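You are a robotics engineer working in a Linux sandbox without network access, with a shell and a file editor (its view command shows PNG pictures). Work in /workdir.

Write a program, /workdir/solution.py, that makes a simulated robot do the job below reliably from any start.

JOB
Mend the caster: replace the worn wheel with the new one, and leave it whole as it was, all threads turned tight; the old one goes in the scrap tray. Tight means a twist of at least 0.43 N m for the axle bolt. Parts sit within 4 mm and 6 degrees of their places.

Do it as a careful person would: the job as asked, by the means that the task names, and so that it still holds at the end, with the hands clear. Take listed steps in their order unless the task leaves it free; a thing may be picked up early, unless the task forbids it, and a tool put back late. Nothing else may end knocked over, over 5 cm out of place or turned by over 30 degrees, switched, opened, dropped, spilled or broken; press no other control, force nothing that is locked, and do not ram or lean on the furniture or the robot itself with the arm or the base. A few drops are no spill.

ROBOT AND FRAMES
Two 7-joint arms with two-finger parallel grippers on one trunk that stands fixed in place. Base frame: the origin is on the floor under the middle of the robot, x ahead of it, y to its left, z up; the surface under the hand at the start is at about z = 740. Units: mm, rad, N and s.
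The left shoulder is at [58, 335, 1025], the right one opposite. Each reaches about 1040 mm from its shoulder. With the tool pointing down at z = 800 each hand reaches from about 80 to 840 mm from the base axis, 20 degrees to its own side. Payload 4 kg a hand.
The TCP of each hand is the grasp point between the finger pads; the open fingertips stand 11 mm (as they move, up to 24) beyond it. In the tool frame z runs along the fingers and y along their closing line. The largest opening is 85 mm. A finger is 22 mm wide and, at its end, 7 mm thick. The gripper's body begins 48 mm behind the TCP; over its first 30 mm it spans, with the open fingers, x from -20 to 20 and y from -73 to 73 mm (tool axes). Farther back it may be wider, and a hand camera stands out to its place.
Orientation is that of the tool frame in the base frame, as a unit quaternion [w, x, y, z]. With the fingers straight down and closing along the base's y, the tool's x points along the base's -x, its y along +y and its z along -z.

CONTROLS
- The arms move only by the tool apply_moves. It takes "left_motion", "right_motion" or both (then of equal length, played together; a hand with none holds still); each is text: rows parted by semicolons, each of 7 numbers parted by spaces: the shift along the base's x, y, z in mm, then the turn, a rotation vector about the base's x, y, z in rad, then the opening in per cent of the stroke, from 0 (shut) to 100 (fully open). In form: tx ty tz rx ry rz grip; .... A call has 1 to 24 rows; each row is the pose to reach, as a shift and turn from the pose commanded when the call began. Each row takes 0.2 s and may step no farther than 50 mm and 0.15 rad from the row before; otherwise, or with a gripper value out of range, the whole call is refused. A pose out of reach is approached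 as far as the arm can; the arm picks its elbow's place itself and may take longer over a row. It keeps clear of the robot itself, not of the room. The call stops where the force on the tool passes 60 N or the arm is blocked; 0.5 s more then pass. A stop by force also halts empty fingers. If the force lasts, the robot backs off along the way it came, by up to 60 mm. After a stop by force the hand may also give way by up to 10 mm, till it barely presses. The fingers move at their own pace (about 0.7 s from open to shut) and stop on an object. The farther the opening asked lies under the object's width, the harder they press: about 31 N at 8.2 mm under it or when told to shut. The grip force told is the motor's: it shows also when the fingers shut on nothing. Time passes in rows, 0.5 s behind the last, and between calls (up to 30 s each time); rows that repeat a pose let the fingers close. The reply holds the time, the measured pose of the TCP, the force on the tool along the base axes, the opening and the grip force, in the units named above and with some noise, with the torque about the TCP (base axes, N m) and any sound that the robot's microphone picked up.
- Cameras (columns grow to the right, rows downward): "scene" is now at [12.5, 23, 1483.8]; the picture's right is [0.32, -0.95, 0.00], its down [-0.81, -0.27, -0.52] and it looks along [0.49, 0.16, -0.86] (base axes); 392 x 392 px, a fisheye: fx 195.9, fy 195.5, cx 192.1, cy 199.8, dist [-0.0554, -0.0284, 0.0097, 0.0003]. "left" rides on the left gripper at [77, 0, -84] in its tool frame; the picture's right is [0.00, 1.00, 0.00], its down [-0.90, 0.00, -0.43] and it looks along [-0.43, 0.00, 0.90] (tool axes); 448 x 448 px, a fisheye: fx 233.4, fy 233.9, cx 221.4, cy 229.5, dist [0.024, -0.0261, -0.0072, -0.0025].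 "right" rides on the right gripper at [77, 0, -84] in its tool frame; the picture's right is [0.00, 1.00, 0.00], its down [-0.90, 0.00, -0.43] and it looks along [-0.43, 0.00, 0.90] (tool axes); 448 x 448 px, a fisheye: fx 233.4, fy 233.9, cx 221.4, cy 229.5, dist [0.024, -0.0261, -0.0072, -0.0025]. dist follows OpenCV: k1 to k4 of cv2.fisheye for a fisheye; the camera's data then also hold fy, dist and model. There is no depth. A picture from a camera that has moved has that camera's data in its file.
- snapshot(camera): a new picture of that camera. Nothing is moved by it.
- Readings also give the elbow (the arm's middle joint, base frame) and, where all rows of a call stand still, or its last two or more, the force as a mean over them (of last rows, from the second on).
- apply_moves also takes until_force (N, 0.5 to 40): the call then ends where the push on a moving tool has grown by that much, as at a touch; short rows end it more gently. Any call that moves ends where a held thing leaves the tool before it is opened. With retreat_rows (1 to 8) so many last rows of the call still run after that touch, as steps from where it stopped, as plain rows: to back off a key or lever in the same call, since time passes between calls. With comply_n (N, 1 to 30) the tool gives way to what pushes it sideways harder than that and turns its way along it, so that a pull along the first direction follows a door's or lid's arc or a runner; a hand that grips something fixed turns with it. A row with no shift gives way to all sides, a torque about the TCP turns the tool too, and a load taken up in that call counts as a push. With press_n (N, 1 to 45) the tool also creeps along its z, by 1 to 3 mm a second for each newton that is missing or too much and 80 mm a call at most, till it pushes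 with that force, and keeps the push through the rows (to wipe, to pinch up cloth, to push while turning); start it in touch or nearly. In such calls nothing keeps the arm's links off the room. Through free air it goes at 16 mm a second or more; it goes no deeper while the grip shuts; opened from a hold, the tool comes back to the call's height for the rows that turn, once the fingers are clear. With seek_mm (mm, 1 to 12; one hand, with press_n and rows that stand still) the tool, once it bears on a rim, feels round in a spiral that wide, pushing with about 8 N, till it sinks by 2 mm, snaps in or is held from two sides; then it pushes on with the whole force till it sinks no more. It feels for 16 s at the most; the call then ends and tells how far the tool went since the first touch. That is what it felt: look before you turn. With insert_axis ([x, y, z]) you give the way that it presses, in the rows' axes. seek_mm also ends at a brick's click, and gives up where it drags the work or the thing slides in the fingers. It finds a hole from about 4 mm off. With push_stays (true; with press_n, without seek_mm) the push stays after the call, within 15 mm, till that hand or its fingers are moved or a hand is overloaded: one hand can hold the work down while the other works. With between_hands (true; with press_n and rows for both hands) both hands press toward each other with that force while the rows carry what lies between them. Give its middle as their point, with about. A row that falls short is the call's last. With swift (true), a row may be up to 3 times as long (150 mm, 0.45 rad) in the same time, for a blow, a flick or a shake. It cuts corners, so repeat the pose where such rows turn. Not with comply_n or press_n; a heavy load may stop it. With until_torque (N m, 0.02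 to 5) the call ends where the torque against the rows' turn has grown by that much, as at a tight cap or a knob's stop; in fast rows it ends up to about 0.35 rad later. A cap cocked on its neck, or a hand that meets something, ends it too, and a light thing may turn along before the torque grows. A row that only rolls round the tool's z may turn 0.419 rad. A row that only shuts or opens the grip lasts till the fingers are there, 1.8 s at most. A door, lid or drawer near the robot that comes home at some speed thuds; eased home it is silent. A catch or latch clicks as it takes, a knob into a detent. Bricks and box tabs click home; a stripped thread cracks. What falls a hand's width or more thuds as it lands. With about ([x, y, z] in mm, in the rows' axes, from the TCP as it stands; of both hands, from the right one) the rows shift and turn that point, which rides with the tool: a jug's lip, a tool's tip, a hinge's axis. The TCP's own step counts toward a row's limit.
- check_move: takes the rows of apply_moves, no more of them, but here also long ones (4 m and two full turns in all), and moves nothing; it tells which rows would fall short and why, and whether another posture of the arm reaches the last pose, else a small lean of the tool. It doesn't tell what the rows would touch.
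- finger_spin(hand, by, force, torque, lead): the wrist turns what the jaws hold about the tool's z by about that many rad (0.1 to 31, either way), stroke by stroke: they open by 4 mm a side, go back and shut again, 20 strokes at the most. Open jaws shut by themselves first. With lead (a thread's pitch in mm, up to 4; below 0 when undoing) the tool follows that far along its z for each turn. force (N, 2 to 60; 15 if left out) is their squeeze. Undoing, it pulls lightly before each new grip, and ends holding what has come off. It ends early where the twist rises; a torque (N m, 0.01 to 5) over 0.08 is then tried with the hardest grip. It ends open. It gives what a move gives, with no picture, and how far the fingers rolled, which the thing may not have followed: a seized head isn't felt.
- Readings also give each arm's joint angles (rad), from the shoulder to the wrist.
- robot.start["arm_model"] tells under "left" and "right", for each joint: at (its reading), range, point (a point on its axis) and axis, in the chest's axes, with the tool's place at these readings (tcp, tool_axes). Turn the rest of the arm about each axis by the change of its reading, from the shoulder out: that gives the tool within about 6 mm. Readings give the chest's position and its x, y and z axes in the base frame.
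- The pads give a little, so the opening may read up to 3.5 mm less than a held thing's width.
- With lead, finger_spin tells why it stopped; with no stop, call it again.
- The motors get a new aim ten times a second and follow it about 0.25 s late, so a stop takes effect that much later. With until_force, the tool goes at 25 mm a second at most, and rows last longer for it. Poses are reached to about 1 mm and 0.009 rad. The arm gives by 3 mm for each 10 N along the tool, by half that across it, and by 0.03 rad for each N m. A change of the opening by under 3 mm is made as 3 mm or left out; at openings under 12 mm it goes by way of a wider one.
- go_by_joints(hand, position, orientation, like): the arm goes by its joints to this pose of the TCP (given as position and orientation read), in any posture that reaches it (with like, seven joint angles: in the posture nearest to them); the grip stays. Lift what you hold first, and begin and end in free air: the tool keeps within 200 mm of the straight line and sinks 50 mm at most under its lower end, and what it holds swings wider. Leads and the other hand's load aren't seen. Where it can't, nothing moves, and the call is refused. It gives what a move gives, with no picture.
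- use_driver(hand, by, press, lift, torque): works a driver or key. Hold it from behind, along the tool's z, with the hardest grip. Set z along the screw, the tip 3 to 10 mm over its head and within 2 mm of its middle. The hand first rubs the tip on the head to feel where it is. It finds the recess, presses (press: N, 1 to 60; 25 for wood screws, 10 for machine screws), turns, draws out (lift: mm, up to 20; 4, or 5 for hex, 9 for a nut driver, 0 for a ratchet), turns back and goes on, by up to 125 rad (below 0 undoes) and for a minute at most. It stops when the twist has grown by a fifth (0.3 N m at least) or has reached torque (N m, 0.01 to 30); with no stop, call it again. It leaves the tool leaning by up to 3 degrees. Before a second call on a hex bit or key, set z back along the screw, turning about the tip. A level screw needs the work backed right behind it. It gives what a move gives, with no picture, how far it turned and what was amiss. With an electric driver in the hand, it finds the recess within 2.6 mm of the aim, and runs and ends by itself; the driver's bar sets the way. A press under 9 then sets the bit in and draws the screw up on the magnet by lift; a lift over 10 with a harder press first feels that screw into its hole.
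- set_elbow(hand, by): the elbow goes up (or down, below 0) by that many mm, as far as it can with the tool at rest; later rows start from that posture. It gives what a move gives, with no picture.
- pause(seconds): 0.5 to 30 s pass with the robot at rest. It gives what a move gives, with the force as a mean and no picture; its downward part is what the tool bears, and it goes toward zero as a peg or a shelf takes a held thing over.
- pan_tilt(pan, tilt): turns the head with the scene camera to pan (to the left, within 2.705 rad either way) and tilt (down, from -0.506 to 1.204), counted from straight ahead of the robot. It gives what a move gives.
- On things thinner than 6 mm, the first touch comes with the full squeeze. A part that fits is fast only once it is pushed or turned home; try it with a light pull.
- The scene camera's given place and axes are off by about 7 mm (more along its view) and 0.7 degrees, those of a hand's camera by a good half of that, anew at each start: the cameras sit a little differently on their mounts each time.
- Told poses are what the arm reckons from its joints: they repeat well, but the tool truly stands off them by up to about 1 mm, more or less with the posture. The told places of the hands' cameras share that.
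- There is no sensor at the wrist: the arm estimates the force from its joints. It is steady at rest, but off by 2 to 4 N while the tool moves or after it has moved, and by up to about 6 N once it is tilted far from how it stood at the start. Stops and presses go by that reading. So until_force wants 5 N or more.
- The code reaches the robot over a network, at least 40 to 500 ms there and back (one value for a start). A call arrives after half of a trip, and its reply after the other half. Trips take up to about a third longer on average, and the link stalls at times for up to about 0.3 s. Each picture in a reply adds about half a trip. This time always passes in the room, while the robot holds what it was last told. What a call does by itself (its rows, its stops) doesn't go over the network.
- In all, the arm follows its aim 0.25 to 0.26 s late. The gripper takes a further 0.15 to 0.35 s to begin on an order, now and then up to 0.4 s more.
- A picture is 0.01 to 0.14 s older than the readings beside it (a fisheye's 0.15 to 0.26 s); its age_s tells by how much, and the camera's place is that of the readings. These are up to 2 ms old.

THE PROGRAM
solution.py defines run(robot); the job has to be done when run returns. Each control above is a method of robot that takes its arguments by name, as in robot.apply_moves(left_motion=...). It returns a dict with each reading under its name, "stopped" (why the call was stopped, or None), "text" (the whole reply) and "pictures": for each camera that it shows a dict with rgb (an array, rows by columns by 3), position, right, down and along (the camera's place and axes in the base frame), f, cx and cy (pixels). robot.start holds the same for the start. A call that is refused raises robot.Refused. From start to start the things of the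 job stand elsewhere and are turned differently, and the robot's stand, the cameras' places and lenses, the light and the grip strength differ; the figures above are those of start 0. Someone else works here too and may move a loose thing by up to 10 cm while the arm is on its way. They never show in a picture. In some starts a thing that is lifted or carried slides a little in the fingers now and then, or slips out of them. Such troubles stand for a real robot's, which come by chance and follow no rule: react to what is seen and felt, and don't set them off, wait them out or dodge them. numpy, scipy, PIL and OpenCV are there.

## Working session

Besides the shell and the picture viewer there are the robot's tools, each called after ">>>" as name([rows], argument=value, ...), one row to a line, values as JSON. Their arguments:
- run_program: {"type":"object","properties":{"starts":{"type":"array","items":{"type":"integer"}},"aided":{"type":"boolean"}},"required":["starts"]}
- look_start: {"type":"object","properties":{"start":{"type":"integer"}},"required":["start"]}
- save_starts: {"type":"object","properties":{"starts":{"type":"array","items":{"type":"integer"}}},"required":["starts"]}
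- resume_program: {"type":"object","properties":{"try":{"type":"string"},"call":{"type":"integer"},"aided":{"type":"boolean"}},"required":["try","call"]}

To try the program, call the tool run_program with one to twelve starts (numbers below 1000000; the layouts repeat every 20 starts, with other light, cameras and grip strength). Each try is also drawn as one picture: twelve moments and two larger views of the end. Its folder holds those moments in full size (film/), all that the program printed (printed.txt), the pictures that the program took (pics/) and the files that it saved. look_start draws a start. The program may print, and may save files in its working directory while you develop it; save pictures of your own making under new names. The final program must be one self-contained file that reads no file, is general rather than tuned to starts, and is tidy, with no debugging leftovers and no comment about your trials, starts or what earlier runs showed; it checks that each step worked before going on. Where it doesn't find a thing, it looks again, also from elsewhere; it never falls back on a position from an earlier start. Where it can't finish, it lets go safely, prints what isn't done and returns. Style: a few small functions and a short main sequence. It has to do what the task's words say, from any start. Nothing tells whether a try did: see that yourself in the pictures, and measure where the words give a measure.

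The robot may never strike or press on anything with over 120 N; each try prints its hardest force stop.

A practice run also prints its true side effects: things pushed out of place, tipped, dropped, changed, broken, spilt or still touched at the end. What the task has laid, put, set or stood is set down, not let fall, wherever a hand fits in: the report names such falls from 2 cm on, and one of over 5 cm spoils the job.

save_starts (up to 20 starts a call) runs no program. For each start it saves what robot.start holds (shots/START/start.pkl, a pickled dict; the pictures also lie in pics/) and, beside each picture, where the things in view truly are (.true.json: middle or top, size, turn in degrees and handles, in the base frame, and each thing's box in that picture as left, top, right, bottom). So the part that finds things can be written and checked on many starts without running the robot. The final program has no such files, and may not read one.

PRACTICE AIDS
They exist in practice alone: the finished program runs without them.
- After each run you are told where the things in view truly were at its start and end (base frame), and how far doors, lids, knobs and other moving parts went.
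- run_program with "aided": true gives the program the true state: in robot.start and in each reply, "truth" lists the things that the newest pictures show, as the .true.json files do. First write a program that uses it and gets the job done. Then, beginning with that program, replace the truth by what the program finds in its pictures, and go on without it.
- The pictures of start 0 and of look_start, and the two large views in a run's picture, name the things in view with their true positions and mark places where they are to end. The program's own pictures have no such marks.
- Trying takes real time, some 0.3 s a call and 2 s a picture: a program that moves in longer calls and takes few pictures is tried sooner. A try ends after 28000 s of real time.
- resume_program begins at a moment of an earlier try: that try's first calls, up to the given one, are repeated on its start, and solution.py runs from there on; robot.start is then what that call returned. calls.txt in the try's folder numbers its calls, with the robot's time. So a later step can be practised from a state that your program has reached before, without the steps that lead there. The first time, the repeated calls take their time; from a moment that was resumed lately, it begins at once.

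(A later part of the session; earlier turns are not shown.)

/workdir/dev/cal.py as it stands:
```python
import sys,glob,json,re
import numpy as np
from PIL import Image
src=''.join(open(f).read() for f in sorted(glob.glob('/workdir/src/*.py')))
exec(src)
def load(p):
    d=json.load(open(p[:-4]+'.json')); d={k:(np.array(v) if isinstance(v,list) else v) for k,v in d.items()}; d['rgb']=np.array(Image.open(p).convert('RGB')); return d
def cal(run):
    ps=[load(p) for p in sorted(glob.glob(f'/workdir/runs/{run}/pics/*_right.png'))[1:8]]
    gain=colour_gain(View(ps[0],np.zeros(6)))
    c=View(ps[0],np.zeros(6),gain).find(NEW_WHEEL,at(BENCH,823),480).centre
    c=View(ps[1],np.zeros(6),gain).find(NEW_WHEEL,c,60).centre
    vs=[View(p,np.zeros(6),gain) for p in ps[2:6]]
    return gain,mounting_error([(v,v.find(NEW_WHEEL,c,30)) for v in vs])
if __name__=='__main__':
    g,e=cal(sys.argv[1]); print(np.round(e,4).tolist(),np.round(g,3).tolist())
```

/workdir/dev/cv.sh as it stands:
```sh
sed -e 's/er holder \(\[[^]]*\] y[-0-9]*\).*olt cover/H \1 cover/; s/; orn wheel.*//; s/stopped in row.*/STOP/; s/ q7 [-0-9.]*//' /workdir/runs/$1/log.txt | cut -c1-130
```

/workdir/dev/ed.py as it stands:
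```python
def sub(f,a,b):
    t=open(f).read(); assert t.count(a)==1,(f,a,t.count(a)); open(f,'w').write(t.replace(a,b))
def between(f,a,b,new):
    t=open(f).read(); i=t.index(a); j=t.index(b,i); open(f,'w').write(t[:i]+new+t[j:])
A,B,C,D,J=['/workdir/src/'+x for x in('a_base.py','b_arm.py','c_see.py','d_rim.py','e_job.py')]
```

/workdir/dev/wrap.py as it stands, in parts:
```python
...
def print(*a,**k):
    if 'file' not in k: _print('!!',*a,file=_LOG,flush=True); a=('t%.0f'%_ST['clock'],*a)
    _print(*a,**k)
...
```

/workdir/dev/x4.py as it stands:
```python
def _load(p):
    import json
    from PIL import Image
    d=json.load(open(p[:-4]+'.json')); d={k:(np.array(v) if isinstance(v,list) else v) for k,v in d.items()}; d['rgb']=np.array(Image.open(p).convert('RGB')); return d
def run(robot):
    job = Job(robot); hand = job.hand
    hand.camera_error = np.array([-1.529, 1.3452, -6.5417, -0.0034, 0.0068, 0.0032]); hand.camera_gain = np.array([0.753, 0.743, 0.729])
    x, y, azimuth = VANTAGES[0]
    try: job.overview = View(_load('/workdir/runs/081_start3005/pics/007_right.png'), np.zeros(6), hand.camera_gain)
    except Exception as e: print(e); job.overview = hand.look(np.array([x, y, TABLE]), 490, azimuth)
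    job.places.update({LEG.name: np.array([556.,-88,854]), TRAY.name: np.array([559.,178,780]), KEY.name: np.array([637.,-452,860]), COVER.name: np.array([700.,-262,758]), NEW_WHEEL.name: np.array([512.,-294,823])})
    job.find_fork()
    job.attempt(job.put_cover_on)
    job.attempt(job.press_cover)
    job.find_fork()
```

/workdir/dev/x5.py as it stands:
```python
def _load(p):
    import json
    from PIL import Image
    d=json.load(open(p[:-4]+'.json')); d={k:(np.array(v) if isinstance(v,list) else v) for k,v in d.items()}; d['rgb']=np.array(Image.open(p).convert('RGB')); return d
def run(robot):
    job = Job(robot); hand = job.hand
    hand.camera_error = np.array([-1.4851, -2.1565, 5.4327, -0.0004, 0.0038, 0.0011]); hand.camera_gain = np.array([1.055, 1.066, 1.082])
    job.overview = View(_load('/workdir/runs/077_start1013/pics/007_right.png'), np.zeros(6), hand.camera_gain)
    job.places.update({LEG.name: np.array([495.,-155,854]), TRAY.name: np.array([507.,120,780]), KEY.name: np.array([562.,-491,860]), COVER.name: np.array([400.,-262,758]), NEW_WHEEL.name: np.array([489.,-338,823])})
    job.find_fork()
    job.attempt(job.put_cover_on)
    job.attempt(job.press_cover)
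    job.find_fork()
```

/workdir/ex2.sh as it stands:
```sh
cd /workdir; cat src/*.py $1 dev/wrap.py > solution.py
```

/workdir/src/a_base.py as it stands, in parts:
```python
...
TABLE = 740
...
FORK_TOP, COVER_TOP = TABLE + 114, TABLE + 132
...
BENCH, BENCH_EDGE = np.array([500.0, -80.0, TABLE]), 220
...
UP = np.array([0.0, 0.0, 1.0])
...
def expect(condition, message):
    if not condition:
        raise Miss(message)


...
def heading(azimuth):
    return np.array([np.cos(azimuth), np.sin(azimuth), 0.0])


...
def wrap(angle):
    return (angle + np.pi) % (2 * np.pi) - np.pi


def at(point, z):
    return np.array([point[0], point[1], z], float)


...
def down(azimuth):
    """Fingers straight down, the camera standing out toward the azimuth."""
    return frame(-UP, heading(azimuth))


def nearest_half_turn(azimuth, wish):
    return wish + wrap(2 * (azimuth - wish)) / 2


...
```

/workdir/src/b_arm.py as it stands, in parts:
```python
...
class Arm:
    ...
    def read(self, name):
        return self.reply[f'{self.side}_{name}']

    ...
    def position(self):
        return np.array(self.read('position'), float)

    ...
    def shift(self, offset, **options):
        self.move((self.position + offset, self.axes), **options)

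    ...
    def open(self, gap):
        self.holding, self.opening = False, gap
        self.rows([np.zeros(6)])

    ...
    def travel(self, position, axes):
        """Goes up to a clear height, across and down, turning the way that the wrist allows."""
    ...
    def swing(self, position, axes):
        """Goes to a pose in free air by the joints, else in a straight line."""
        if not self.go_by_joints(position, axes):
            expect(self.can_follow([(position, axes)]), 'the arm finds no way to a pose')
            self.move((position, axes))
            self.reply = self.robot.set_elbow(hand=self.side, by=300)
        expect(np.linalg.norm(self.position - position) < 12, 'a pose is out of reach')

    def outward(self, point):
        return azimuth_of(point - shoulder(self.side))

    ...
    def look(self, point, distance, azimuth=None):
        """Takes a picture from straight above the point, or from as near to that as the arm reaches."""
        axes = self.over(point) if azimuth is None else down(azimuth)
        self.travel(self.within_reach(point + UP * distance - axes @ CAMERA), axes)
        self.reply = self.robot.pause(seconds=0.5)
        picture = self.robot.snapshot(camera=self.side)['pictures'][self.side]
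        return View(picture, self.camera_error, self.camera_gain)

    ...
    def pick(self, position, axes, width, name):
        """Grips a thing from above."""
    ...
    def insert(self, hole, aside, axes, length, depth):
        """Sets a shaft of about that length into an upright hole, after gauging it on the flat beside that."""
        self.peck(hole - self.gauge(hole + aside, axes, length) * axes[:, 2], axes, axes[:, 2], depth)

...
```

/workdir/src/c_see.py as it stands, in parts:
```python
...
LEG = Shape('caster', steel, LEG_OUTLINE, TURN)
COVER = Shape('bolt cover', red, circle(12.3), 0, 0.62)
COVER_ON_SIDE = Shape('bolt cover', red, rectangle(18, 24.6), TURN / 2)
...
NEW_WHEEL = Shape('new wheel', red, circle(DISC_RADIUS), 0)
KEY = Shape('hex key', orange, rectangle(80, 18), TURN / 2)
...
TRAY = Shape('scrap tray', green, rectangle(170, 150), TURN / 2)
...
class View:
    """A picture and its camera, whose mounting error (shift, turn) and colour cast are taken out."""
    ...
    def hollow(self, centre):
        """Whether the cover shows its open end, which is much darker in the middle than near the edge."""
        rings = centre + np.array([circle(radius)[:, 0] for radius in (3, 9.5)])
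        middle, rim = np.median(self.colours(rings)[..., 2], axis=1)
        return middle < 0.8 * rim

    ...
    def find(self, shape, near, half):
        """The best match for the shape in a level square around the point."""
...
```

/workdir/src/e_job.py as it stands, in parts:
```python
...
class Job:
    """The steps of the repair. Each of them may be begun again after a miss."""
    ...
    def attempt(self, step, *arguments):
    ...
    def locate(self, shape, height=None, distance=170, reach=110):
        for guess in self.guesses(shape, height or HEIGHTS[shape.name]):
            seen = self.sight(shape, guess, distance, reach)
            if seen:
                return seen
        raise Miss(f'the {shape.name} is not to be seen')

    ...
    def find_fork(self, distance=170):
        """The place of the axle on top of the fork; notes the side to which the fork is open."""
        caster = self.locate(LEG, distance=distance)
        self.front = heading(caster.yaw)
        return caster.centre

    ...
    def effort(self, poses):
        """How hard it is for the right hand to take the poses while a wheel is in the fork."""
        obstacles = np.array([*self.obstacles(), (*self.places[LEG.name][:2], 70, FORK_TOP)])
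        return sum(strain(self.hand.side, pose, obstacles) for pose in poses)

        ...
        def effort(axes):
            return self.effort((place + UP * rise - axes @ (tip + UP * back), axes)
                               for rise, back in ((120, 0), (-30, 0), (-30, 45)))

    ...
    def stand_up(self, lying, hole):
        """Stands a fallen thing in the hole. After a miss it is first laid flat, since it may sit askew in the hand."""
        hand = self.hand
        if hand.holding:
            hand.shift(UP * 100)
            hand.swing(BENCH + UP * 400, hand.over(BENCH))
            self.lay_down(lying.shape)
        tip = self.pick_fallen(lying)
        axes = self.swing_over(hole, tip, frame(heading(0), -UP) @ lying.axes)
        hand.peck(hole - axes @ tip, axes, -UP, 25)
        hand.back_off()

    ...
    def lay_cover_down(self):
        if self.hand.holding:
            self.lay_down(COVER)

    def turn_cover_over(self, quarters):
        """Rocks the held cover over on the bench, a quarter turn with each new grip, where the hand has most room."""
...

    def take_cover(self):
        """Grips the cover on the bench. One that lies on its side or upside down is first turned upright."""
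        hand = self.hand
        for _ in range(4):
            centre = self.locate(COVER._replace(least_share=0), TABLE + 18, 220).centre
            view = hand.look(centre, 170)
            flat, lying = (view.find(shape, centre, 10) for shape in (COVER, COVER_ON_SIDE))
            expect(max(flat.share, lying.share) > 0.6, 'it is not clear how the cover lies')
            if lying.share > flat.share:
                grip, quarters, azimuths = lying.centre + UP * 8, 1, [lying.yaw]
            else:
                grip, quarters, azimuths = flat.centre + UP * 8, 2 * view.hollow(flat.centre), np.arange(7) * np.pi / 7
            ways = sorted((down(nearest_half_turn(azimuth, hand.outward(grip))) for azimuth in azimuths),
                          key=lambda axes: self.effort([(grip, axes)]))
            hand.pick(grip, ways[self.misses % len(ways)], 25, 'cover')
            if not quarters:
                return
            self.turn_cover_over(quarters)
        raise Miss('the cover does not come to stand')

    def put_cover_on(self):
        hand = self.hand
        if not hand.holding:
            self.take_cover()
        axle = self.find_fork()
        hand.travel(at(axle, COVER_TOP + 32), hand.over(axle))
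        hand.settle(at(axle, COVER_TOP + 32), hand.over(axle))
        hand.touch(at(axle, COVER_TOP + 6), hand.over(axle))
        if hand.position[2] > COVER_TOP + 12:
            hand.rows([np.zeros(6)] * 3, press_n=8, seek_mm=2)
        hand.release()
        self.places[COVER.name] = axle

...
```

```bash
cd /workdir && sed -e 's/snap .*olt cover/snap cover/; s/; orn wheel.*//; s/stopped in row.*/STOP/; s/ tz[-0-9.]*//' runs/085_start1013/log.txt | cut -c1-100 | grep -v "see \|snap" | sed -n '3,75p'; grep -o "olt cover [^;]*" runs/085_start1013/log.txt | grep " t[0-9]" | uniq
```

```text
  #4 818 r  [324.5 -276.3 894.0] F[1 0 1] gap43.3 q7 -0.36   
  #7 823 r  [402.9 -119.6 1145.0] F[0 -0 -0] gap43.3 q7 -0.84   
  #10 827 r  [456.3 -292.3 894.1] F[0 1 0] gap43.3 q7 -0.54   
  #13 830 r  [455.8 -294.6 843.9] F[2 -1 1] gap43.3 q7 -0.61   
  #16 833 r  [455.8 -294.6 843.9] F[2 -2 0] gap43.3 q7 -0.62   
  #17 837 r  [532.3 -287.1 800.6] F[-0 0 -0] gap43.3 q7 -1.78   
  #18 840 r  [533.0 -286.8 775.1] F[-1 0 -0] gap43.3 q7 -1.81 {'until_force': 8} STOP
!! put_cover_on: the fingers do not get down to the cover
  #19 841 r  [532.2 -287.6 815.3] F[2 -0 -0] gap43.3 q7 -1.77   
  #20 845 r  [455.6 -293.5 893.2] F[1 -2 -1] gap43.3 q7 -0.52   
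  #23 848 r  [455.1 -293.9 843.7] F[0 -2 0] gap43.3 q7 -0.60   
  #26 850 r  [455.0 -294.3 844.0] F[-0 -2 0] gap43.3 q7 -0.60   
  #27 854 r  [532.5 -287.3 800.9] F[0 1 0] gap43.3 q7 -1.41   
  #28 856 r  [533.0 -287.6 774.9] F[1 -0 1] gap43.3 q7 -1.43 {'until_force': 8} STOP
!! put_cover_on: the fingers do not get down to the cover
  #29 857 r  [532.6 -287.9 815.1] F[-0 -2 1] gap43.3 q7 -1.39   
  #30 861 r  [455.5 -293.5 894.1] F[0 -2 1] gap43.3 q7 -0.50   
  #33 864 r  [456.2 -293.9 843.3] F[1 -1 -0] gap43.3 q7 -0.58   
  #36 866 r  [455.9 -294.2 843.6] F[1 -1 -0] gap43.3 q7 -0.58   
  #37 869 r  [532.2 -286.8 801.1] F[1 -0 -0] gap43.3 q7 -1.02   
  #38 871 r  [532.3 -287.2 775.1] F[0 2 0] gap43.3 q7 -1.05 {'until_force': 8} STOP
!! put_cover_on: the fingers do not get down to the cover
  #39 872 r  [532.6 -287.5 815.2] F[0 -0 0] gap43.3 q7 -1.00   
  #40 875 r  [454.7 -294.0 893.5] F[1 -1 2] gap43.3 q7 -0.51   
  #43 878 r  [456.0 -293.4 844.2] F[2 -2 0] gap43.3 q7 -0.58   
  #46 880 r  [456.0 -293.7 843.9] F[2 -1 0] gap43.3 q7 -0.59   
  #47 882 r  [531.6 -286.6 800.6] F[-0 0 0] gap43.3 q7 -0.27   
  #48 883 r  [532.4 -288.6 800.8] F[1 -0 -0] gap43.3 q7 -0.27   
  #49 884 r  [532.1 -286.8 802.0] F[-0 -1 -1] gap43.3 q7 -0.27   
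  #50 887 r  [531.9 -287.8 765.6] F[-0 -1 -1] gap43.3 q7 -0.31 {'until_force': 8}  
  #51 889 r  [531.8 -287.3 766.0] F[0 -0 1] gap24.7 q7 -0.30   
  #52 894 r  [336.6 -27.8 791.2] F[-0 1 -0] gap24.7 q7 -0.12   
  #53 898 r  [335.5 -27.8 765.2] F[1 -2 1] gap24.7 q7 -0.18 {'until_force': 5} STOP
  #54 899 r  [335.9 -28.7 765.3] F[1 -1 1] gap34.6 q7 -0.17   
  #55 902 r  [336.4 -37.6 765.5] F[-0 -4 2] gap34.6 q7 -0.64   
  #56 903 r  [336.1 -37.5 765.2] F[0 -4 3] gap24.7 q7 -0.64   
  #57 907 r  [335.1 -22.2 777.6] F[1 0 -1] gap24.7 q7 -0.07   
  #58 910 r  [336.2 -21.2 765.4] F[-1 1 -2] gap24.7 q7 -0.08 {'until_force': 5} STOP
  #59 911 r  [336.3 -21.2 765.4] F[-1 1 -2] gap33.8 q7 -0.08   
  #60 915 r  [337.1 -37.8 764.8] F[2 -2 -1] gap33.8 q7 -0.64   
  #61 916 r  [337.1 -37.8 764.7] F[2 -3 0] gap0.0 q7 -0.64   
!! put_cover_on: the fingers did not get hold of the cover
  #62 917 r  [337.0 -37.9 764.7] F[2 -3 -0] gap16.0 q7 -0.64   
  #63 919 r  [336.8 -70.5 788.8] F[1 -2 0] gap16.0 q7 -0.61   
  #64 920 r  [336.5 -70.7 979.9] F[2 -2 2] gap16.0 q7 -1.01   
  #65 929 r go_by_joints [379.9 -468.5 1175.2] F[0 -0 1] gap16.0 q7 -0.00   
  #66 933 r  [283.8 -84.5 894.1] F[-1 -0 0] gap16.0 q7 -0.27   
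  #69 936 r  [285.5 -111.4 893.3] F[0 -1 0] gap16.0 q7 -0.24   
  #72 939 r  [285.8 -111.2 844.3] F[-1 -2 0] gap16.0 q7 -0.35   
  #75 942 r  [285.8 -111.4 844.6] F[0 -2 0] gap42.9 q7 -0.35   
  #76 944 r  [341.9 -58.3 800.4] F[-1 -1 1] gap42.9 q7 -0.30   
  #77 945 r  [341.1 -58.5 800.5] F[-1 -1 1] gap42.9 q7 -0.30   
  #78 948 r  [340.4 -58.1 766.2] F[0 -1 1] gap42.9 q7 -0.35 {'until_force': 8}  
  #79 949 r  [340.7 -58.3 766.6] F[0 -1 1] gap24.7 q7 -0.35   
  #80 954 r  [372.0 -528.0 791.4] F[-0 -2 0] gap24.7 q7 1.31   
  #81 958 r  [372.2 -528.0 767.0] F[2 -0 1] gap24.7 q7 1.30 {'until_force': 5} STOP
  #82 960 r  [372.2 -528.0 767.0] F[2 -0 1] gap33.4 q7 1.30   
  #83 962 r  [365.7 -535.6 765.5] F[1 -3 -0] gap33.4 q7 2.09   
  #84 963 r  [365.7 -536.0 765.2] F[0 -2 -0] gap24.3 q7 2.09   
  #85 967 r  [375.4 -523.4 776.9] F[-1 0 -0] gap24.3 q7 0.72   
  #86 970 r  [375.6 -523.5 766.0] F[-1 1 1] gap24.3 q7 0.70 {'until_force': 5} STOP
  #87 972 r  [376.5 -522.0 765.8] F[0 2 -2] gap33.4 q7 0.71   
  #88 975 r  [365.7 -536.7 766.1] F[1 -2 1] gap33.4 q7 2.05   
  #89 976 r  [365.9 -536.2 765.7] F[1 -2 -0] gap24.7 q7 2.05   
  #90 980 r  [376.7 -522.9 778.6] F[1 2 -0] gap24.3 q7 0.68   
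  #91 982 r  [375.3 -523.2 766.0] F[1 2 0] gap24.3 q7 0.66 {'until_force': 5} STOP
  #92 983 r  [375.3 -523.2 766.1] F[1 2 0] gap40.3 q7 0.66   
  #93 984 r  [387.4 -505.8 800.7] F[0 1 -0] gap40.3 q7 0.68   
  #94 986 r  [372.3 -528.3 901.4] F[-1 -1 -0] gap40.3 q7 1.44   
  #95 989 r  [306.9 -486.6 893.4] F[0 1 -1] gap40.3 q7 0.03   
  #98 992 r  [307.4 -482.4 843.4] F[1 -0 0] gap40.3 q7 0.07   
  #101 995 r  [307.4 -482.3 843.8] F[-0 0 0] gap43.3 q7 0.07   
  #102 997 r  [373.8 -521.9 801.4] F[0 -2 -1] gap43.3 q7 0.17   
```

```bash
cd /workdir && sed -e 's/stopped in row.*/STOP/; s/ tz[-0-9.]*//' runs/085_start1013/log.txt | cut -c1-100 | sed -n '/#66 /,$p' | grep -v "#7[6-9] \|#8[0-9] \|#9[0-4] \|snap" | head -30; python - <<'E'
import sys; sys.path.insert(0,'/workdir/dev')
from cal import *
ps=sorted(glob.glob('/workdir/runs/085_start1013/pics/*_right.png')); print(len(ps),ps[-6:])
ims=[np.array(Image.open(p).convert('RGB'))[200:448,100:348] for p in ps[-7:]]
ims.append(ims[0]*0)
Image.fromarray(np.vstack([np.hstack(ims[:4]),np.hstack(ims[4:])])).save('/tmp/m.png')
E
```

```text
  #66 933 r  [283.8 -84.5 894.1] F[-1 -0 0] gap16.0 q7 -0.27   
    see bolt cover [341.5 -57.9 758.0] y-0 g0.1 m1.00 s1.00
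  #69 936 r  [285.5 -111.4 893.3] F[0 -1 0] gap16.0 q7 -0.24   
    see bolt cover [341.1 -58.2 758.0] y0 g0.1 m1.00 s1.00
  #72 939 r  [285.8 -111.2 844.3] F[-1 -2 0] gap16.0 q7 -0.35   
    see bolt cover [341.2 -58.2 758.0] y0 g0.1 m1.00 s1.00
    see bolt cover [341.6 -58.2 758.0] y0 g-0.2 m0.81 s0.50
  #75 942 r  [285.8 -111.4 844.6] F[0 -2 0] gap42.9 q7 -0.35   
  #95 989 r  [306.9 -486.6 893.4] F[0 1 -1] gap40.3 q7 0.03   
    see bolt cover [373.2 -522.2 758.0] y0 g-0.5 m1.00 s1.00
  #98 992 r  [307.4 -482.4 843.4] F[1 -0 0] gap40.3 q7 0.07   
    see bolt cover [373.2 -522.3 758.0] y0 g-0.5 m1.00 s1.00
    see bolt cover [373.4 -522.3 758.0] y2 g-0.8 m0.91 s0.46
  #101 995 r  [307.4 -482.3 843.8] F[-0 0 0] gap43.3 q7 0.07   
  #102 997 r  [373.8 -521.9 801.4] F[0 -2 -1] gap43.3 q7 0.17   
  #103 998 r  [372.5 -522.3 800.8] F[-0 -1 -0] gap43.3 q7 0.18   
  #104 1001 r  [373.9 -522.0 766.0] F[0 -1 0] gap43.3 q7 0.18 {'until_force': 8}  
  #105 1003 r  [373.7 -522.0 766.2] F[0 -1 0] gap0.0 q7 0.18   
!! put_cover_on: the fingers did not get hold of the cover
  #106 1004 r  [373.7 -522.0 766.1] F[0 -1 0] gap16.0 q7 0.18   
  #107 1006 r  [373.6 -521.7 806.8] F[1 -1 1] gap16.0 q7 0.17   
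!! .py", line 1209, in run
    try: _run(_Robot(robot))
         ~~~~^^^^^^^^^^^^^^^
  File "solution.py", line 1166, in run
    job.attempt(job.put_cover_on)
    ~~~~~~~~~~~^^^^^^^^^^^^^^^^^^
  File "solution.py", line 1197, in _att
    _l('== %s %.0f'%(step.__name__,_ST['clock'])); return _attempt(self,step,*a)
                                                          ~~~~~~~~^^^^^^^^^^^^^^
16 ['/workdir/runs/085_start1013/pics/421_right.png', '/workdir/runs/085_start1013/pics/445_right.png', '/workdir/runs/085_start1013/pics/448_right.png', '/workdir/runs/085_start1013/pics/451_right.png', '/workdir/runs/085_start1013/pics/475_right.png', '/workdir/runs/085_start1013/pics/479_right.png']
```

View /tmp/m.png

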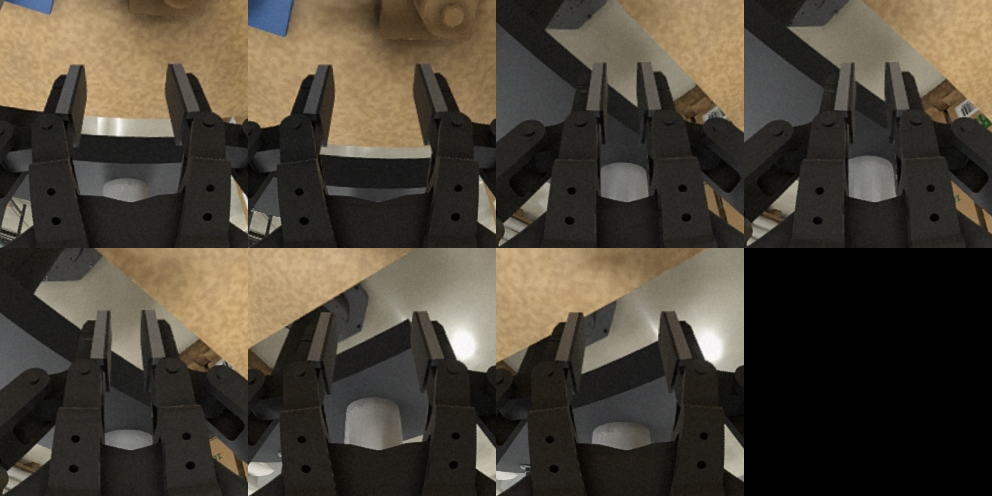

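```bash
cd /workdir && cat > /tmp/e.py <<'E'
import sys; sys.path.insert(0,'/workdir/dev')
from ed import *
between(J,'    def take_cover(self):','        axle = self.find_fork()\n        hand.travel(at(axle, COVER_TOP + 32)','''    def take_cover(self):
        """Grips the cover on the bench. One that lies on its side or upside down is turned over and left there."""
        self.lay_cover_down()
        hand, centre = self.hand, self.locate(COVER._replace(least_share=0), TABLE + 18, 220).centre
        view = hand.look(centre, 170)
        flat, lying = (view.find(shape, centre, 10) for shape in (COVER, COVER_ON_SIDE))
        expect(max(flat.share, lying.share) > 0.6, 'it is not clear how the cover lies')
        if lying.share > flat.share:
            grip, quarters, azimuths = lying.centre + UP * 8, 1, [lying.yaw]
        else:
            grip, quarters, azimuths = flat.centre + UP * 8, 2 * view.hollow(flat.centre), np.arange(5) * np.pi / 5
        ways = sorted((down(nearest_half_turn(azimuth, hand.outward(grip))) for azimuth in azimuths),
                      key=lambda axes: self.effort([(grip, axes)]))
        hand.pick(grip, ways[self.misses % len(ways)], 25, 'cover')
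        if quarters:
            self.turn_cover_over(quarters)

    def put_cover_on(self):
        hand = self.hand
        for _ in range(3):
            if not hand.holding:
                self.attempt(self.take_cover)
        expect(hand.holding, 'the cover does not come to stand')
''')
E
python /tmp/e.py; sh ex2.sh dev/x5.py; awk 'length>120' src/*.py
```

```text
(no output)
```

>>> resume_program(try="runs/077_start1013", call=332, aided=true)

```text
start 1013: the program ran to its end; ended at 1016 s after 122 calls; force stops 0; side effects: none; picture: runs/086_start1013/film.png
truly, at the start (base frame, mm): caster holder middle [546.0, -169.0, 799.0], turned -105.0 degrees; new wheel middle [485.0, -338.0, 809.0], turned -88.0 degrees; thread guard middle [493.0, -155.0, 834.0], turned -105.0 degrees; bolt cover middle [493.0, -155.0, 863.0], turned -105.0 degrees; worn wheel middle [493.0, -155.0, 826.0], turned -105.0 degrees; scrap tray top [510.0, 130.0, 744.0], turned -90.0 degrees; wheel stand middle [485.0, -338.0, 770.0], turned -88.0 degrees; hex key middle [558.0, -496.0, 804.0], turned -103.0 degrees; tool block middle [580.0, -491.0, 765.0], turned -103.0 degrees; scrap tray middle [510.0, 130.0, 760.0], turned -90.0 degrees
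truly, at the end (base frame, mm): 
t839 take_cover: the fingers do not get down to the cover
t855 take_cover: the fingers do not get down to the cover
t869 take_cover: the fingers do not get down to the cover
t890 take_cover: it slipped out of the fingers
t1016 end
```

```bash
cd /workdir && sed -e 's/stopped in row.*/STOP/; s/ tz[-0-9.]*//' runs/086_start1013/log.txt | cut -c1-100 | sed -n '/#46 /,$p' | grep -v "snap" | head -64
```

```text
  #46 878 r  [455.0 -294.3 844.3] F[1 -2 -0] gap43.3 q7 -0.58   
  #47 881 r  [533.1 -287.3 800.0] F[-0 -0 -0] gap43.3 q7 -0.12   
  #48 882 r  [532.0 -287.7 801.6] F[0 -1 -1] gap43.3 q7 -0.13   
  #49 884 r  [532.5 -286.3 765.9] F[1 -0 1] gap43.3 q7 -0.16 {'until_force': 8}  
  #50 886 r  [532.6 -286.4 766.2] F[1 -1 1] gap24.7 q7 -0.16   
  #51 890 r  [335.1 -28.8 854.0] F[1 -1 1] gap0.0 q7 -0.01  STOP
!! take_cover: it slipped out of the fingers
  #52 892 r  [334.9 -28.9 854.0] F[1 -1 1] gap16.0 q7 -0.01   
  #53 893 r  [334.6 -28.9 894.7] F[0 -2 1] gap16.0 q7 0.05   
  #54 895 r  [284.4 -84.6 893.0] F[-0 -1 0] gap16.0 q7 -0.56   
    see bolt cover [365.8 -33.7 758.0] y0 g0.1 m1.00 s1.00
  #57 898 r  [310.2 -87.9 894.0] F[1 -2 2] gap16.0 q7 -0.55   
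    see bolt cover [366.1 -34.1 758.0] y-0 g0.1 m1.00 s1.00
  #60 901 r  [311.2 -87.1 843.4] F[-0 -2 0] gap16.0 q7 -0.65   
    see bolt cover [366.0 -34.0 758.0] y0 g0.1 m1.00 s1.00
    see bolt cover [365.7 -34.0 758.0] y1 g-0.1 m0.82 s0.47
  #63 904 r  [311.3 -87.3 843.5] F[0 -1 1] gap42.9 q7 -0.65   
  #64 908 r  [366.6 -33.7 801.7] F[-0 -2 1] gap42.9 q7 -1.82   
  #65 909 r  [365.8 -34.4 800.9] F[-1 -0 -1] gap42.9 q7 -1.83   
  #66 912 r  [366.0 -34.1 765.3] F[-1 -1 -0] gap42.9 q7 -1.86 {'until_force': 8}  
  #67 914 r  [365.8 -33.9 765.7] F[-1 -1 -0] gap24.7 q7 -1.86   
  #68 919 r  [371.9 -528.4 792.2] F[0 -2 0] gap24.7 q7 0.55   
  #69 923 r  [371.7 -528.0 765.5] F[0 -2 1] gap24.7 q7 0.47 {'until_force': 5} STOP
  #70 924 r  [371.7 -528.1 765.5] F[0 -2 0] gap33.4 q7 0.47   
  #71 926 r  [366.4 -535.2 766.5] F[1 -3 -0] gap33.4 q7 1.43   
  #72 928 r  [366.9 -535.8 765.9] F[-0 -3 1] gap24.7 q7 1.43   
  #73 932 r  [375.6 -522.7 777.4] F[1 2 -0] gap24.7 q7 0.15   
  #74 934 r  [374.8 -523.4 765.5] F[-0 0 0] gap24.7 q7 0.13 {'until_force': 5} STOP
  #75 935 r  [374.8 -523.4 765.6] F[-0 -0 -0] gap33.4 q7 0.13   
  #76 939 r  [366.9 -534.9 764.7] F[2 -4 0] gap33.4 q7 1.46   
  #77 940 r  [366.9 -534.9 764.8] F[2 -4 0] gap24.3 q7 1.46   
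  #78 944 r  [376.4 -523.3 778.2] F[0 -0 -0] gap24.3 q7 0.15   
  #79 946 r  [375.7 -522.8 765.4] F[0 2 -2] gap24.3 q7 0.14 {'until_force': 5} STOP
  #80 948 r  [375.8 -522.8 765.5] F[1 2 -3] gap40.3 q7 0.14   
  #81 948 r  [387.2 -505.8 799.4] F[-1 1 -2] gap40.3 q7 0.19   
  #82 950 r  [372.7 -528.7 902.5] F[-1 -2 -0] gap40.3 q7 0.84   
== take_cover 950
  #83 954 r  [306.7 -487.4 894.8] F[0 -1 0] gap40.3 q7 -0.33   
    see bolt cover [370.8 -539.4 758.0] y-0 g-0.5 m1.00 s1.00
  #86 957 r  [306.9 -495.3 844.0] F[1 -1 1] gap40.3 q7 -0.49   
    see bolt cover [370.4 -539.6 758.0] y0 g-0.6 m1.00 s1.00
    see bolt cover [370.5 -539.6 758.0] y0 g-0.9 m0.86 s0.45
  #89 960 r  [307.2 -495.3 844.2] F[1 -1 1] gap43.3 q7 -0.49   
  #90 964 r  [370.5 -540.3 800.3] F[0 -2 -0] gap43.3 q7 -1.65   
  #91 965 r  [369.8 -539.5 801.6] F[1 -2 1] gap43.3 q7 -1.65   
  #92 966 r  [370.9 -539.6 800.5] F[1 -3 0] gap43.3 q7 -1.66   
  #93 968 r  [370.3 -539.6 766.0] F[-0 0 -1] gap43.3 q7 -1.69 {'until_force': 8}  
  #94 970 r  [370.5 -539.7 766.3] F[-0 0 -0] gap24.3 q7 -1.69   
  #95 976 r  [421.9 -183.6 939.7] F[-0 -1 1] gap24.3 q7 -0.52   
    see caster [493.7 -155.9 854.0] y166 g0.3 m0.92 s0.95
  #98 980 r  [494.0 -156.1 904.0] F[1 -1 0] gap24.3 q7 -0.56   
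  #99 982 r  [493.4 -155.6 881.0] F[-1 -1 1] gap24.3 q7 -0.57 {'until_force': 5} STOP
  #100 983 r  [493.4 -155.6 881.0] F[-0 -1 1] gap40.3 q7 -0.58   
  #101 985 r  [494.6 -155.2 921.2] F[1 -1 1] gap40.3 q7 -0.53   
== press_cover 985
  #102 986 r  [421.8 -185.3 939.7] F[1 0 0] gap40.3 q7 -0.53   
    see caster [493.7 -156.0 854.0] y166 g0.3 m0.90 s0.97
  #105 990 r  [422.4 -184.5 958.1] F[0 0 0] gap40.3 q7 -0.50   
    see bolt cover [494.0 -156.4 872.0] y0 g-0.2 m1.00 s1.00
  #108 993 r  [422.4 -184.5 958.1] F[1 0 0] gap0.0 q7 -0.50   
  #109 995 r  [493.4 -156.6 924.7] F[-1 -2 -0] gap0.0 q7 -0.53   
  #110 998 r  [493.8 -156.2 895.9] F[0 -1 0] gap0.0 q7 -0.55 {'until_force': 5} STOP
  #112 1001 r  [493.8 -156.5 912.7] F[0 -3 1] gap0.0 q7 -0.52   
  #113 1002 r  [493.6 -156.0 912.8] F[0 -1 1] gap0.0 q7 -0.52   
```

```bash
cd /workdir && cat > /tmp/e.py <<'E'
import sys; sys.path.insert(0,'/workdir/dev')
from ed import *
between(J,'        if lying.share > flat.share:','        if quarters:','''        if lying.share > flat.share:
            grip, quarters, azimuths = lying.centre + UP * 8, 1, (lying.yaw, lying.yaw + np.pi)
        else:
            grip, quarters = flat.centre + UP * 8, 2 * view.hollow(flat.centre)
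            azimuths = hand.outward(grip) + np.linspace(-2.5, 2.5, 11)
        ways = sorted(azimuths, key=lambda a: self.effort([(grip, down(a))]) + abs(wrap(a - hand.outward(grip))) / 2)
        hand.pick(grip, down(ways[self.misses % len(ways)]), 25, 'cover')
''')
E
python /tmp/e.py; awk 'length>120' src/*.py; python - <<'E'
import sys; sys.path.insert(0,'/workdir/dev')
from cal import *
class R: start={'left_finger_gap':85,'right_finger_gap':85}
for pl,fr,gs in (({LEG.name: (495.,-155,854), TRAY.name: (507.,120,780), KEY.name: (562.,-491,860), NEW_WHEEL.name: (489.,-338,823)},166,[(532,-287),(366,-34),(400,-262)]),({LEG.name: (556.,-94,854), TRAY.name: (559.,178,780), KEY.name: (637.,-452,860), NEW_WHEEL.name: (512.,-294,823)},175,[(572,-301),(672,-302)])):
  for g in gs:
    j=Job(R); j.places={k:np.array(v) for k,v in pl.items()}; j.front=heading(np.radians(fr)); grip=at(g,766); j.places[COVER.name]=grip; o=j.hand.outward(grip)
    c=[(j.effort([(grip,down(a))])+abs(wrap(a-o))/2,np.degrees(a)) for a in o+np.linspace(-2.5,2.5,11)]
    print(g,['%.1f:%.0f'%x for x in sorted(c)[:6]])
E
```

```text
(532, -287) ['3.2:-109', '3.5:-138', '5.4:-81', '5.6:-52', '5.6:-23', '5.9:5']
(366, -34) ['0.9:44', '1.1:15', '1.1:73', '1.4:101', '1.5:-13', '1.6:130']
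(400, -262) ['2.1:-17', '2.1:97', '2.3:-75', '2.4:11', '2.5:-103', '2.5:126']
(572, -301) ['1.9:3', '2.7:-25', '4.4:146', '4.6:32', '4.9:61', '5.2:89']
(672, -302) ['1.0:3', '1.1:31', '1.2:-26', '1.4:60', '1.4:-55', '1.7:89']
```

```bash
cd /workdir && sed -i 's/COVER.name: np.array(\[700.,-262,758\])/COVER.name: np.array([672.,-302,758])/; s/LEG.name: np.array(\[556.,-88,854\])/LEG.name: np.array([560.,-107.8,854])/; s/^    job.attempt(job.put_cover_on)/    hand.pick(np.array([672.,-303,766]), down(0), 25, "cover"); job.turn_cover_over(1)\n&/' dev/x4.py && sh ex2.sh dev/x4.py; ls dev/x*.py; grep -l "stand_up\|find_key" dev/x*.py
```

```text
dev/x1.py
dev/x2.py
dev/x3.py
dev/x4.py
dev/x5.py
dev/x2.py
```

>>> resume_program(try="runs/081_start3005", call=305, aided=true)

```text
start 3005: the program ran to its end; ended at 972 s after 78 calls; force stops 0; side effects: none; picture: runs/087_start3005/film.png
truly, at the start (base frame, mm): caster holder middle [615.0, -107.0, 799.0], turned -89.0 degrees; new wheel middle [512.0, -294.0, 809.0], turned -99.0 degrees; thread guard middle [560.0, -108.0, 834.0], turned -89.0 degrees; bolt cover middle [560.0, -108.0, 863.0], turned -89.0 degrees; worn wheel middle [560.0, -108.0, 826.0], turned -89.0 degrees; scrap tray top [560.0, 180.0, 744.0], turned -90.0 degrees; scrap tray middle [560.0, 180.0, 760.0], turned -90.0 degrees; wheel stand middle [512.0, -294.0, 770.0], turned -99.0 degrees; hex key middle [637.0, -452.0, 804.0], turned -93.0 degrees
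truly, at the end (base frame, mm): caster holder middle [615.0, -107.0, 799.0], turned -89.0 degrees; new wheel middle [561.0, -108.0, 826.0], turned -69.0 degrees; thread guard middle [561.0, -108.0, 834.0], turned -60.0 degrees; axle bolt middle [560.0, -108.0, 827.0], turned 144.0 degrees; bolt cover middle [560.0, -108.0, 863.0], turned 174.0 degrees; worn wheel middle [550.0, 170.0, 758.0], turned -49.0 degrees; scrap tray top [561.0, 180.0, 744.0], turned -90.0 degrees; wheel stand middle [512.0, -294.0, 770.0], turned -99.0 degrees; hex key middle [639.0, -451.0, 804.0], turned -94.0 degrees; scrap tray middle [561.0, 180.0, 760.0], turned -90.0 degrees; leaflet middle [857.0, -163.0, 873.0], turned -92.0 degrees; tool block middle [658.0, -443.0, 765.0], turned -93.0 degrees
t972 end
```

```bash
cd /workdir && sh dev/cv.sh 087_start3005 | grep -v " r  " | head -40
```

```text
  #3 snap H [615 -107 799] y-89 cover [672 -302 749] y136 t180
    see caster [559.9 -107.6 854.0] y181 g0.5 m0.89 s0.99
== put_cover_on 864
== take_cover 864
  #22 snap H [615 -107 799] y-89 cover [368 78 752] y56 t90
    see bolt cover [368.2 76.9 758.0] y0 g-0.4 m0.75 s0.53
  #25 snap H [615 -107 799] y-89 cover [368 78 752] y56 t90
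    see bolt cover [367.7 77.5 758.0] y0 g-0.7 m0.75 s0.46
    see bolt cover [367.3 77.8 758.0] y146 g-0.6 m1.00 s0.97
== take_cover 908
  #42 snap H [615 -107 799] y-89 cover [427 -525 749] y122 t0
    see bolt cover [426.2 -525.2 758.0] y0 g-0.7 m1.00 s1.00
  #45 snap H [615 -107 799] y-89 cover [427 -525 749] y122 t0
    see bolt cover [426.4 -525.2 758.0] y-0 g-0.7 m1.00 s1.00
    see bolt cover [426.2 -525.3 758.0] y-1 g-0.9 m0.91 s0.46
  #52 snap H [615 -107 799] y-89 cover [491 -139 923] y174 t0
    see caster [560.2 -107.5 854.0] y181 g0.4 m0.88 s1.00
== press_cover 942
  #60 snap H [615 -107 799] y-89 cover [560 -107 864] y174 t0
    see caster [560.2 -107.6 854.0] y181 g0.5 m0.85 s0.99
  #63 snap H [615 -107 799] y-89 cover [560 -107 864] y174 t0
    see bolt cover [559.5 -107.4 872.0] y0 g-0.1 m1.00 s1.00
  #78 snap H [615 -107 799] y-89 cover [560 -108 863] y174 t0
    see caster [560.2 -107.4 854.0] y181 g0.4 m0.86 s1.00
!! end
```

```bash
cd /workdir && cat dev/x2.py; ls -d runs/07[2-9]_start410 runs/08*_start2009 runs/07[89]_start2005; sed -n '570,575p' runs/072_start410/calls.txt
```

```text
def run(robot):
    job = Job(robot); hand = job.hand
    hand.opening = 0; hand.holding = True
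    job.places.update({LEG.name: np.array([497.,115,854]), TRAY.name: np.array([510.,330,780]), EMPTY_BLOCK.name: np.array([451.,-279,790]), KEY.name: np.array([451.,-279,860]), COVER.name: np.array([477.,-70,758]), NEW_WHEEL.name: np.array([592.,-98,823])})
    job.front = heading(np.radians(166)); job.fallen_tip = np.array([-22., 103, 13.5])
    job.between_holes = turned(UP*np.radians(269))@np.array([-35.,50,0]); job.key_azimuth = np.radians(89)
    job.attempt(job.stand_up, LYING_KEY, np.array([451.,-279,790]))
    job.places.pop(EMPTY_BLOCK.name)
    job.attempt(job.tighten_bolt); job.attempt(job.return_key)
runs/072_start410
runs/073_start410
runs/074_start410
runs/075_start410
runs/076_start410
runs/078_start2005
runs/080_start2009
runs/081_start2009
570 1299.1 s apply_moves
571 1300.7 s apply_moves
572 1306.2 s apply_moves
573 1307.6 s apply_moves
574 1308.1 s check_move
575 1308.7 s check_move
```

```bash
cd /workdir && ls runs/072_start410/pics | head -9 | tr '\n' ' '; R=$(python dev/cal.py 068_start410); echo $R; ls runs/068_start410/pics/*_right.png | sed -n 2p; python - <<E
e,g="$R".split('] [')
t=open('/workdir/dev/x2.py').read()
l=open('/workdir/dev/x5.py').read(); l=l[:l.index('def run')]
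import glob
t=t.replace("    hand.opening = 0;","    hand.camera_error = np.array(%s]); hand.camera_gain = np.array([%s)\n    job.overview = View(_load('%s'), np.zeros(6), hand.camera_gain)\n    hand.opening = 0;"%(e,g,sorted(glob.glob('/workdir/runs/068_start410/pics/*_right.png'))[1]))
open('/workdir/dev/x6.py','w').write(l+t)
E
sh ex2.sh dev/x6.py
```

```text
316_right.json 316_right.png 319_right.json 319_right.png 322_right.json 322_right.png 325_right.json 325_right.png 328_right.json [3.0911, 3.7026, 1.992, 0.0009, 0.004, 0.0022] [0.88, 0.873, 0.854]
runs/068_start410/pics/007_right.png
```

>>> resume_program(try="runs/072_start410", call=573, aided=true)

```text
start 410: the program ran to its end; ended at 1314 s after 5 calls; force stops 0; side effects: caster key is still touched; picture: runs/088_start410/film.png
truly, at the start (base frame, mm): caster holder middle [550.0, 102.0, 799.0], turned -104.0 degrees; new wheel middle [592.0, -98.0, 809.0], turned -125.0 degrees; thread guard middle [497.0, 115.0, 834.0], turned -104.0 degrees; bolt cover middle [497.0, 115.0, 863.0], turned -104.0 degrees; worn wheel middle [497.0, 115.0, 826.0], turned -104.0 degrees; scrap tray top [510.0, 330.0, 744.0], turned -90.0 degrees; scrap tray middle [510.0, 330.0, 760.0], turned -90.0 degrees; hex key middle [451.0, -280.0, 804.0], turned -92.0 degrees; leaflet middle [810.0, 225.0, 873.0], turned -84.0 degrees; tool block middle [471.0, -270.0, 765.0], turned -92.0 degrees; wheel stand middle [592.0, -98.0, 770.0], turned -125.0 degrees
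truly, at the end (base frame, mm): caster holder middle [550.0, 102.0, 799.0], turned -103.0 degrees; new wheel middle [498.0, 114.0, 826.0], turned -105.0 degrees; thread guard middle [497.0, 114.0, 834.0], turned -91.0 degrees; axle bolt middle [496.0, 114.0, 827.0], turned 111.0 degrees; bolt cover middle [477.0, -70.0, 749.0], turned -152.0 degrees; worn wheel middle [504.0, 316.0, 758.0], turned -75.0 degrees; scrap tray top [510.0, 330.0, 744.0], turned -90.0 degrees; hex key middle [506.0, -129.0, 1212.0], turned -150.0 degrees
t1309 stand_up: a pose is out of reach
t1311 stand_up: a pose is out of reach
t1312 stand_up: a pose is out of reach
t1313 stand_up: a pose is out of reach
t1314 stand_up: a pose is out of reach
t1314 ~~^^^^^^^^^^^^^^^
  File "solution.py", line 1167, in run
    job.attempt(job.stand_up, LYING_KEY, np.array([451.,-279,790]))
    ~~~~~~~~~~~^^^^^^^^^^^^^^^^^^^^^^^^^^^^^^^^^^^^^^^^^^^^^^^^^^^^
  File "solution.py", line 1198, in _att
    _l('== %s %.0f'%(step.__name__,_ST['clock'])); return _attempt(self,step,*a)
                                                          ~~~~~~~~^^^^^^^^^^^^^^
  File "solution.py", line 625, in attempt
    raise GiveUp(step.__name__)
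<run_path>.GiveUp: stand_up

t1314 end
```

```bash
cd /workdir && python - <<'E'
import sys; sys.path.insert(0,'/workdir/dev')
from ed import *
sub(J,"            hand.shift(UP * 100)\n            hand.swing(BENCH","            hand.shift(UP * max(TABLE + 270 - hand.position[2], 0))\n            hand.swing(BENCH")
E
sh ex2.sh dev/x6.py
```

```text
(no output)
```

>>> resume_program(try="runs/072_start410", call=573, aided=true)

```text
start 410: the program ran to its end; ended at 2032 s after 397 calls; force stops 0; side effects: none; picture: runs/089_start410/film.png
truly, at the start (base frame, mm): caster holder middle [550.0, 102.0, 799.0], turned -104.0 degrees; new wheel middle [592.0, -98.0, 809.0], turned -125.0 degrees; thread guard middle [497.0, 115.0, 834.0], turned -104.0 degrees; bolt cover middle [497.0, 115.0, 863.0], turned -104.0 degrees; worn wheel middle [497.0, 115.0, 826.0], turned -104.0 degrees; scrap tray top [510.0, 330.0, 744.0], turned -90.0 degrees; scrap tray middle [510.0, 330.0, 760.0], turned -90.0 degrees; hex key middle [451.0, -280.0, 804.0], turned -92.0 degrees; leaflet middle [810.0, 225.0, 873.0], turned -84.0 degrees; tool block middle [471.0, -270.0, 765.0], turned -92.0 degrees; wheel stand middle [592.0, -98.0, 770.0], turned -125.0 degrees
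truly, at the end (base frame, mm): caster holder middle [550.0, 102.0, 799.0], turned -103.0 degrees; new wheel middle [498.0, 114.0, 826.0], turned -105.0 degrees; thread guard middle [497.0, 114.0, 834.0], turned -91.0 degrees; axle bolt middle [496.0, 114.0, 827.0], turned 99.0 degrees; bolt cover middle [477.0, -70.0, 749.0], turned -152.0 degrees; worn wheel middle [504.0, 316.0, 758.0], turned -75.0 degrees; scrap tray top [510.0, 330.0, 744.0], turned -90.0 degrees; hex key middle [449.0, -282.0, 804.0], turned 89.0 degrees; tool block middle [470.0, -272.0, 765.0], turned -91.0 degrees; wheel stand middle [592.0, -97.0, 770.0], turned -125.0 degrees
t1539 tighten_bolt: the key does not turn the bolt tight
t1650 tighten_bolt: the key does not turn the bolt tight
t1764 tighten_bolt: the key does not turn the bolt tight
t1897 tighten_bolt: the key does not turn the bolt tight
t2031 end
```

```bash
cd /workdir && sed -e 's/snap .*axle bolt \(\[[^]]*\] y[-0-9]*\).*hex key/bolt \1 key/; s/; ool.*//; s/stopped in row.*/STOP/' runs/089_start410/log.txt | cut -c1-120 | sed -n '/== tighten_bolt/,$p' | head -52; grep -o "axle bolt [^;]*" runs/089_start410/log.txt | uniq | tr '\n' ' '
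```

```text
== tighten_bolt 1375
  #34 1377 r  [374.1 -289.1 945.9] F[-0 0 -1] tz0.18 gap36.0 q7 -0.06   
  #36 bolt [496 114 827] y111 key [449 -284 804] y90 t4
    see hex key [447.3 -286.0 860.0] y90 g-0.4 m0.95 s0.86
  #37 1380 r  [374.2 -289.5 946.2] F[-0 0 -1] tz0.16 gap36.0 q7 -0.06   
  #38 1384 r  [446.8 -285.6 877.7] F[-0 0 -1] tz0.09 gap36.0 q7 1.18   
  #39 1386 r  [447.9 -286.4 842.7] F[-1 -0 -1] tz0.08 gap36.0 q7 1.14 {'until_force': 8}  
  #40 1388 r  [448.0 -286.2 842.8] F[0 -0 -1] tz0.04 gap17.6 q7 1.14   
  #41 1392 r  [447.8 -286.2 890.9] F[-1 -0 -1] tz0.07 gap17.6 q7 1.20 {'until_force': 10}  
  #42 1395 r  [443.1 59.9 1010.1] F[-1 0 0] tz0.05 gap17.6 q7 -0.15   
  #44 bolt [496 114 827] y111 key [445 61 971] y46 t4
    see caster [496.6 115.1 854.0] y167 g1.0 m0.91 s1.00
  #45 1399 r  [514.2 110.2 970.6] F[-0 0 -1] tz0.13 gap17.6 q7 -0.09   
  #46 1401 r  [513.9 110.4 948.2] F[-0 1 1] tz0.17 gap17.6 q7 -0.10 {'until_force': 5} STOP
  #47 1402 r  [497.0 115.5 966.4] F[-0 -0 0] tz0.13 gap17.6 q7 -0.13   
  #48 1405 r  [497.1 114.9 966.3] F[-2 0 -2] tz0.03 gap17.6 q7 1.84   
  #49 1406 r  [496.7 115.3 963.5] F[-2 -0 -2] tz0.01 gap17.6 q7 1.84   
  #50 1408 r  [496.0 115.5 956.5] F[-1 0 -0] tz0.16 gap17.6 q7 1.83 {'until_force': 5} STOP
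  #51 1413 r  [496.2 116.7 956.3] F[-2 -0 3] tz0.10 gap17.6 q7 -0.83 {'press_n': 4, 'until_torque': 0.3}  
  #52 1415 r  [495.6 116.3 956.3] F[-2 -1 0] tz0.02 gap17.6 q7 -0.84 {'until_force': 7} STOP
  #53 1416 r  [496.6 115.3 956.4] F[-1 -0 -1] tz-0.01 gap17.6 q7 -0.79   
  #54 1418 r  [495.0 116.4 967.9] F[-2 0 -2] tz-0.03 gap17.6 q7 -0.79 {'until_force': 7}  
  #55 1418 r  [495.3 116.3 998.1] F[-1 -0 -3] tz0.03 gap17.6 q7 -0.77   
  #56 1420 r  [442.7 60.2 1009.3] F[0 0 -1] tz0.10 gap17.6 q7 -0.22   
  #58 bolt [496 114 827] y111 key [445 62 972] y46 t4
    see caster [496.5 115.0 854.0] y167 g1.0 m0.91 s1.00
  #59 1424 r  [513.9 110.9 969.7] F[0 0 0] tz0.10 gap17.6 q7 -0.14   
  #60 1427 r  [514.4 111.2 948.1] F[-1 -1 1] tz0.03 gap17.6 q7 -0.16 {'until_force': 5} STOP
  #61 1428 r  [496.3 114.6 966.6] F[-0 -0 -0] tz0.12 gap17.6 q7 -0.19   
  #62 1431 r  [496.2 115.0 966.1] F[-2 -0 -1] tz0.01 gap17.6 q7 1.87   
  #63 1432 r  [496.1 114.9 964.2] F[-1 0 -2] tz0.14 gap17.6 q7 1.87   
  #64 1434 r  [497.2 115.3 956.2] F[-2 -0 -1] tz0.11 gap17.6 q7 1.86 {'until_force': 5} STOP
  #65 1439 r  [497.1 117.3 947.9] F[1 3 4] tz0.14 gap17.6 q7 -0.80 {'press_n': 4, 'until_torque': 0.3}  
  #66 1442 r  [500.4 114.1 948.1] F[3 -0 5] tz0.21 gap17.6 q7 -2.17 {'until_torque': 0.3}  
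  #67 1443 r  [500.0 114.3 948.1] F[4 0 4] tz0.05 gap17.6 q7 -2.13   
  #68 1445 r  [497.6 113.7 955.2] F[2 -2 -2] tz0.04 gap17.6 q7 -2.12 {'until_force': 7}  
  #69 1446 r  [497.1 115.6 985.6] F[-0 -0 -2] tz-0.03 gap17.6 q7 -2.12   
  #70 1450 r  [442.8 59.4 1010.2] F[-0 -0 -1] tz0.15 gap17.6 q7 -0.19   
  #72 bolt [496 114 827] y111 key [444 62 972] y45 t4
    see caster [496.4 114.9 854.0] y167 g1.0 m0.91 s0.96
  #73 1454 r  [514.0 111.2 970.2] F[-0 -1 -2] tz0.11 gap17.6 q7 -0.12   
  #74 1456 r  [513.4 111.3 948.3] F[-1 0 -1] tz0.06 gap17.6 q7 -0.13 {'until_force': 5} STOP
  #75 1458 r  [497.3 114.8 965.8] F[1 0 -3] tz0.05 gap17.6 q7 -0.15   
  #76 1461 r  [497.1 114.4 966.3] F[-1 1 -1] tz0.04 gap17.6 q7 1.85   
  #77 1462 r  [496.0 115.5 963.7] F[-1 0 -1] tz0.00 gap17.6 q7 1.85   
  #78 1463 r  [496.2 114.5 965.3] F[-2 0 -1] tz-0.06 gap17.6 q7 1.84   
  #79 1464 r  [496.7 114.7 956.2] F[-2 0 0] tz0.08 gap17.6 q7 1.84 {'until_force': 5} STOP
  #80 1470 r  [498.4 115.2 948.0] F[1 1 3] tz0.05 gap17.6 q7 -0.83 {'press_n': 4, 'until_torque': 0.3}  
  #81 1473 r  [500.1 114.4 948.0] F[4 0 3] tz0.10 gap17.6 q7 -2.20 {'until_torque': 0.3}  
  #82 1474 r  [500.1 114.8 948.0] F[3 1 2] tz0.10 gap17.6 q7 -2.16   
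  #83 1476 r  [495.9 114.9 956.2] F[-1 0 -1] tz0.07 gap17.6 q7 -2.15 {'until_force': 7}  
  #84 1477 r  [496.1 114.4 987.0] F[-1 1 -1] tz0.11 gap17.6 q7 -2.15   
axle bolt [496 114 827] y111 t0 axle bolt [496 114 827] y104 t0 axle bolt [496 114 827] y99 t0 
```

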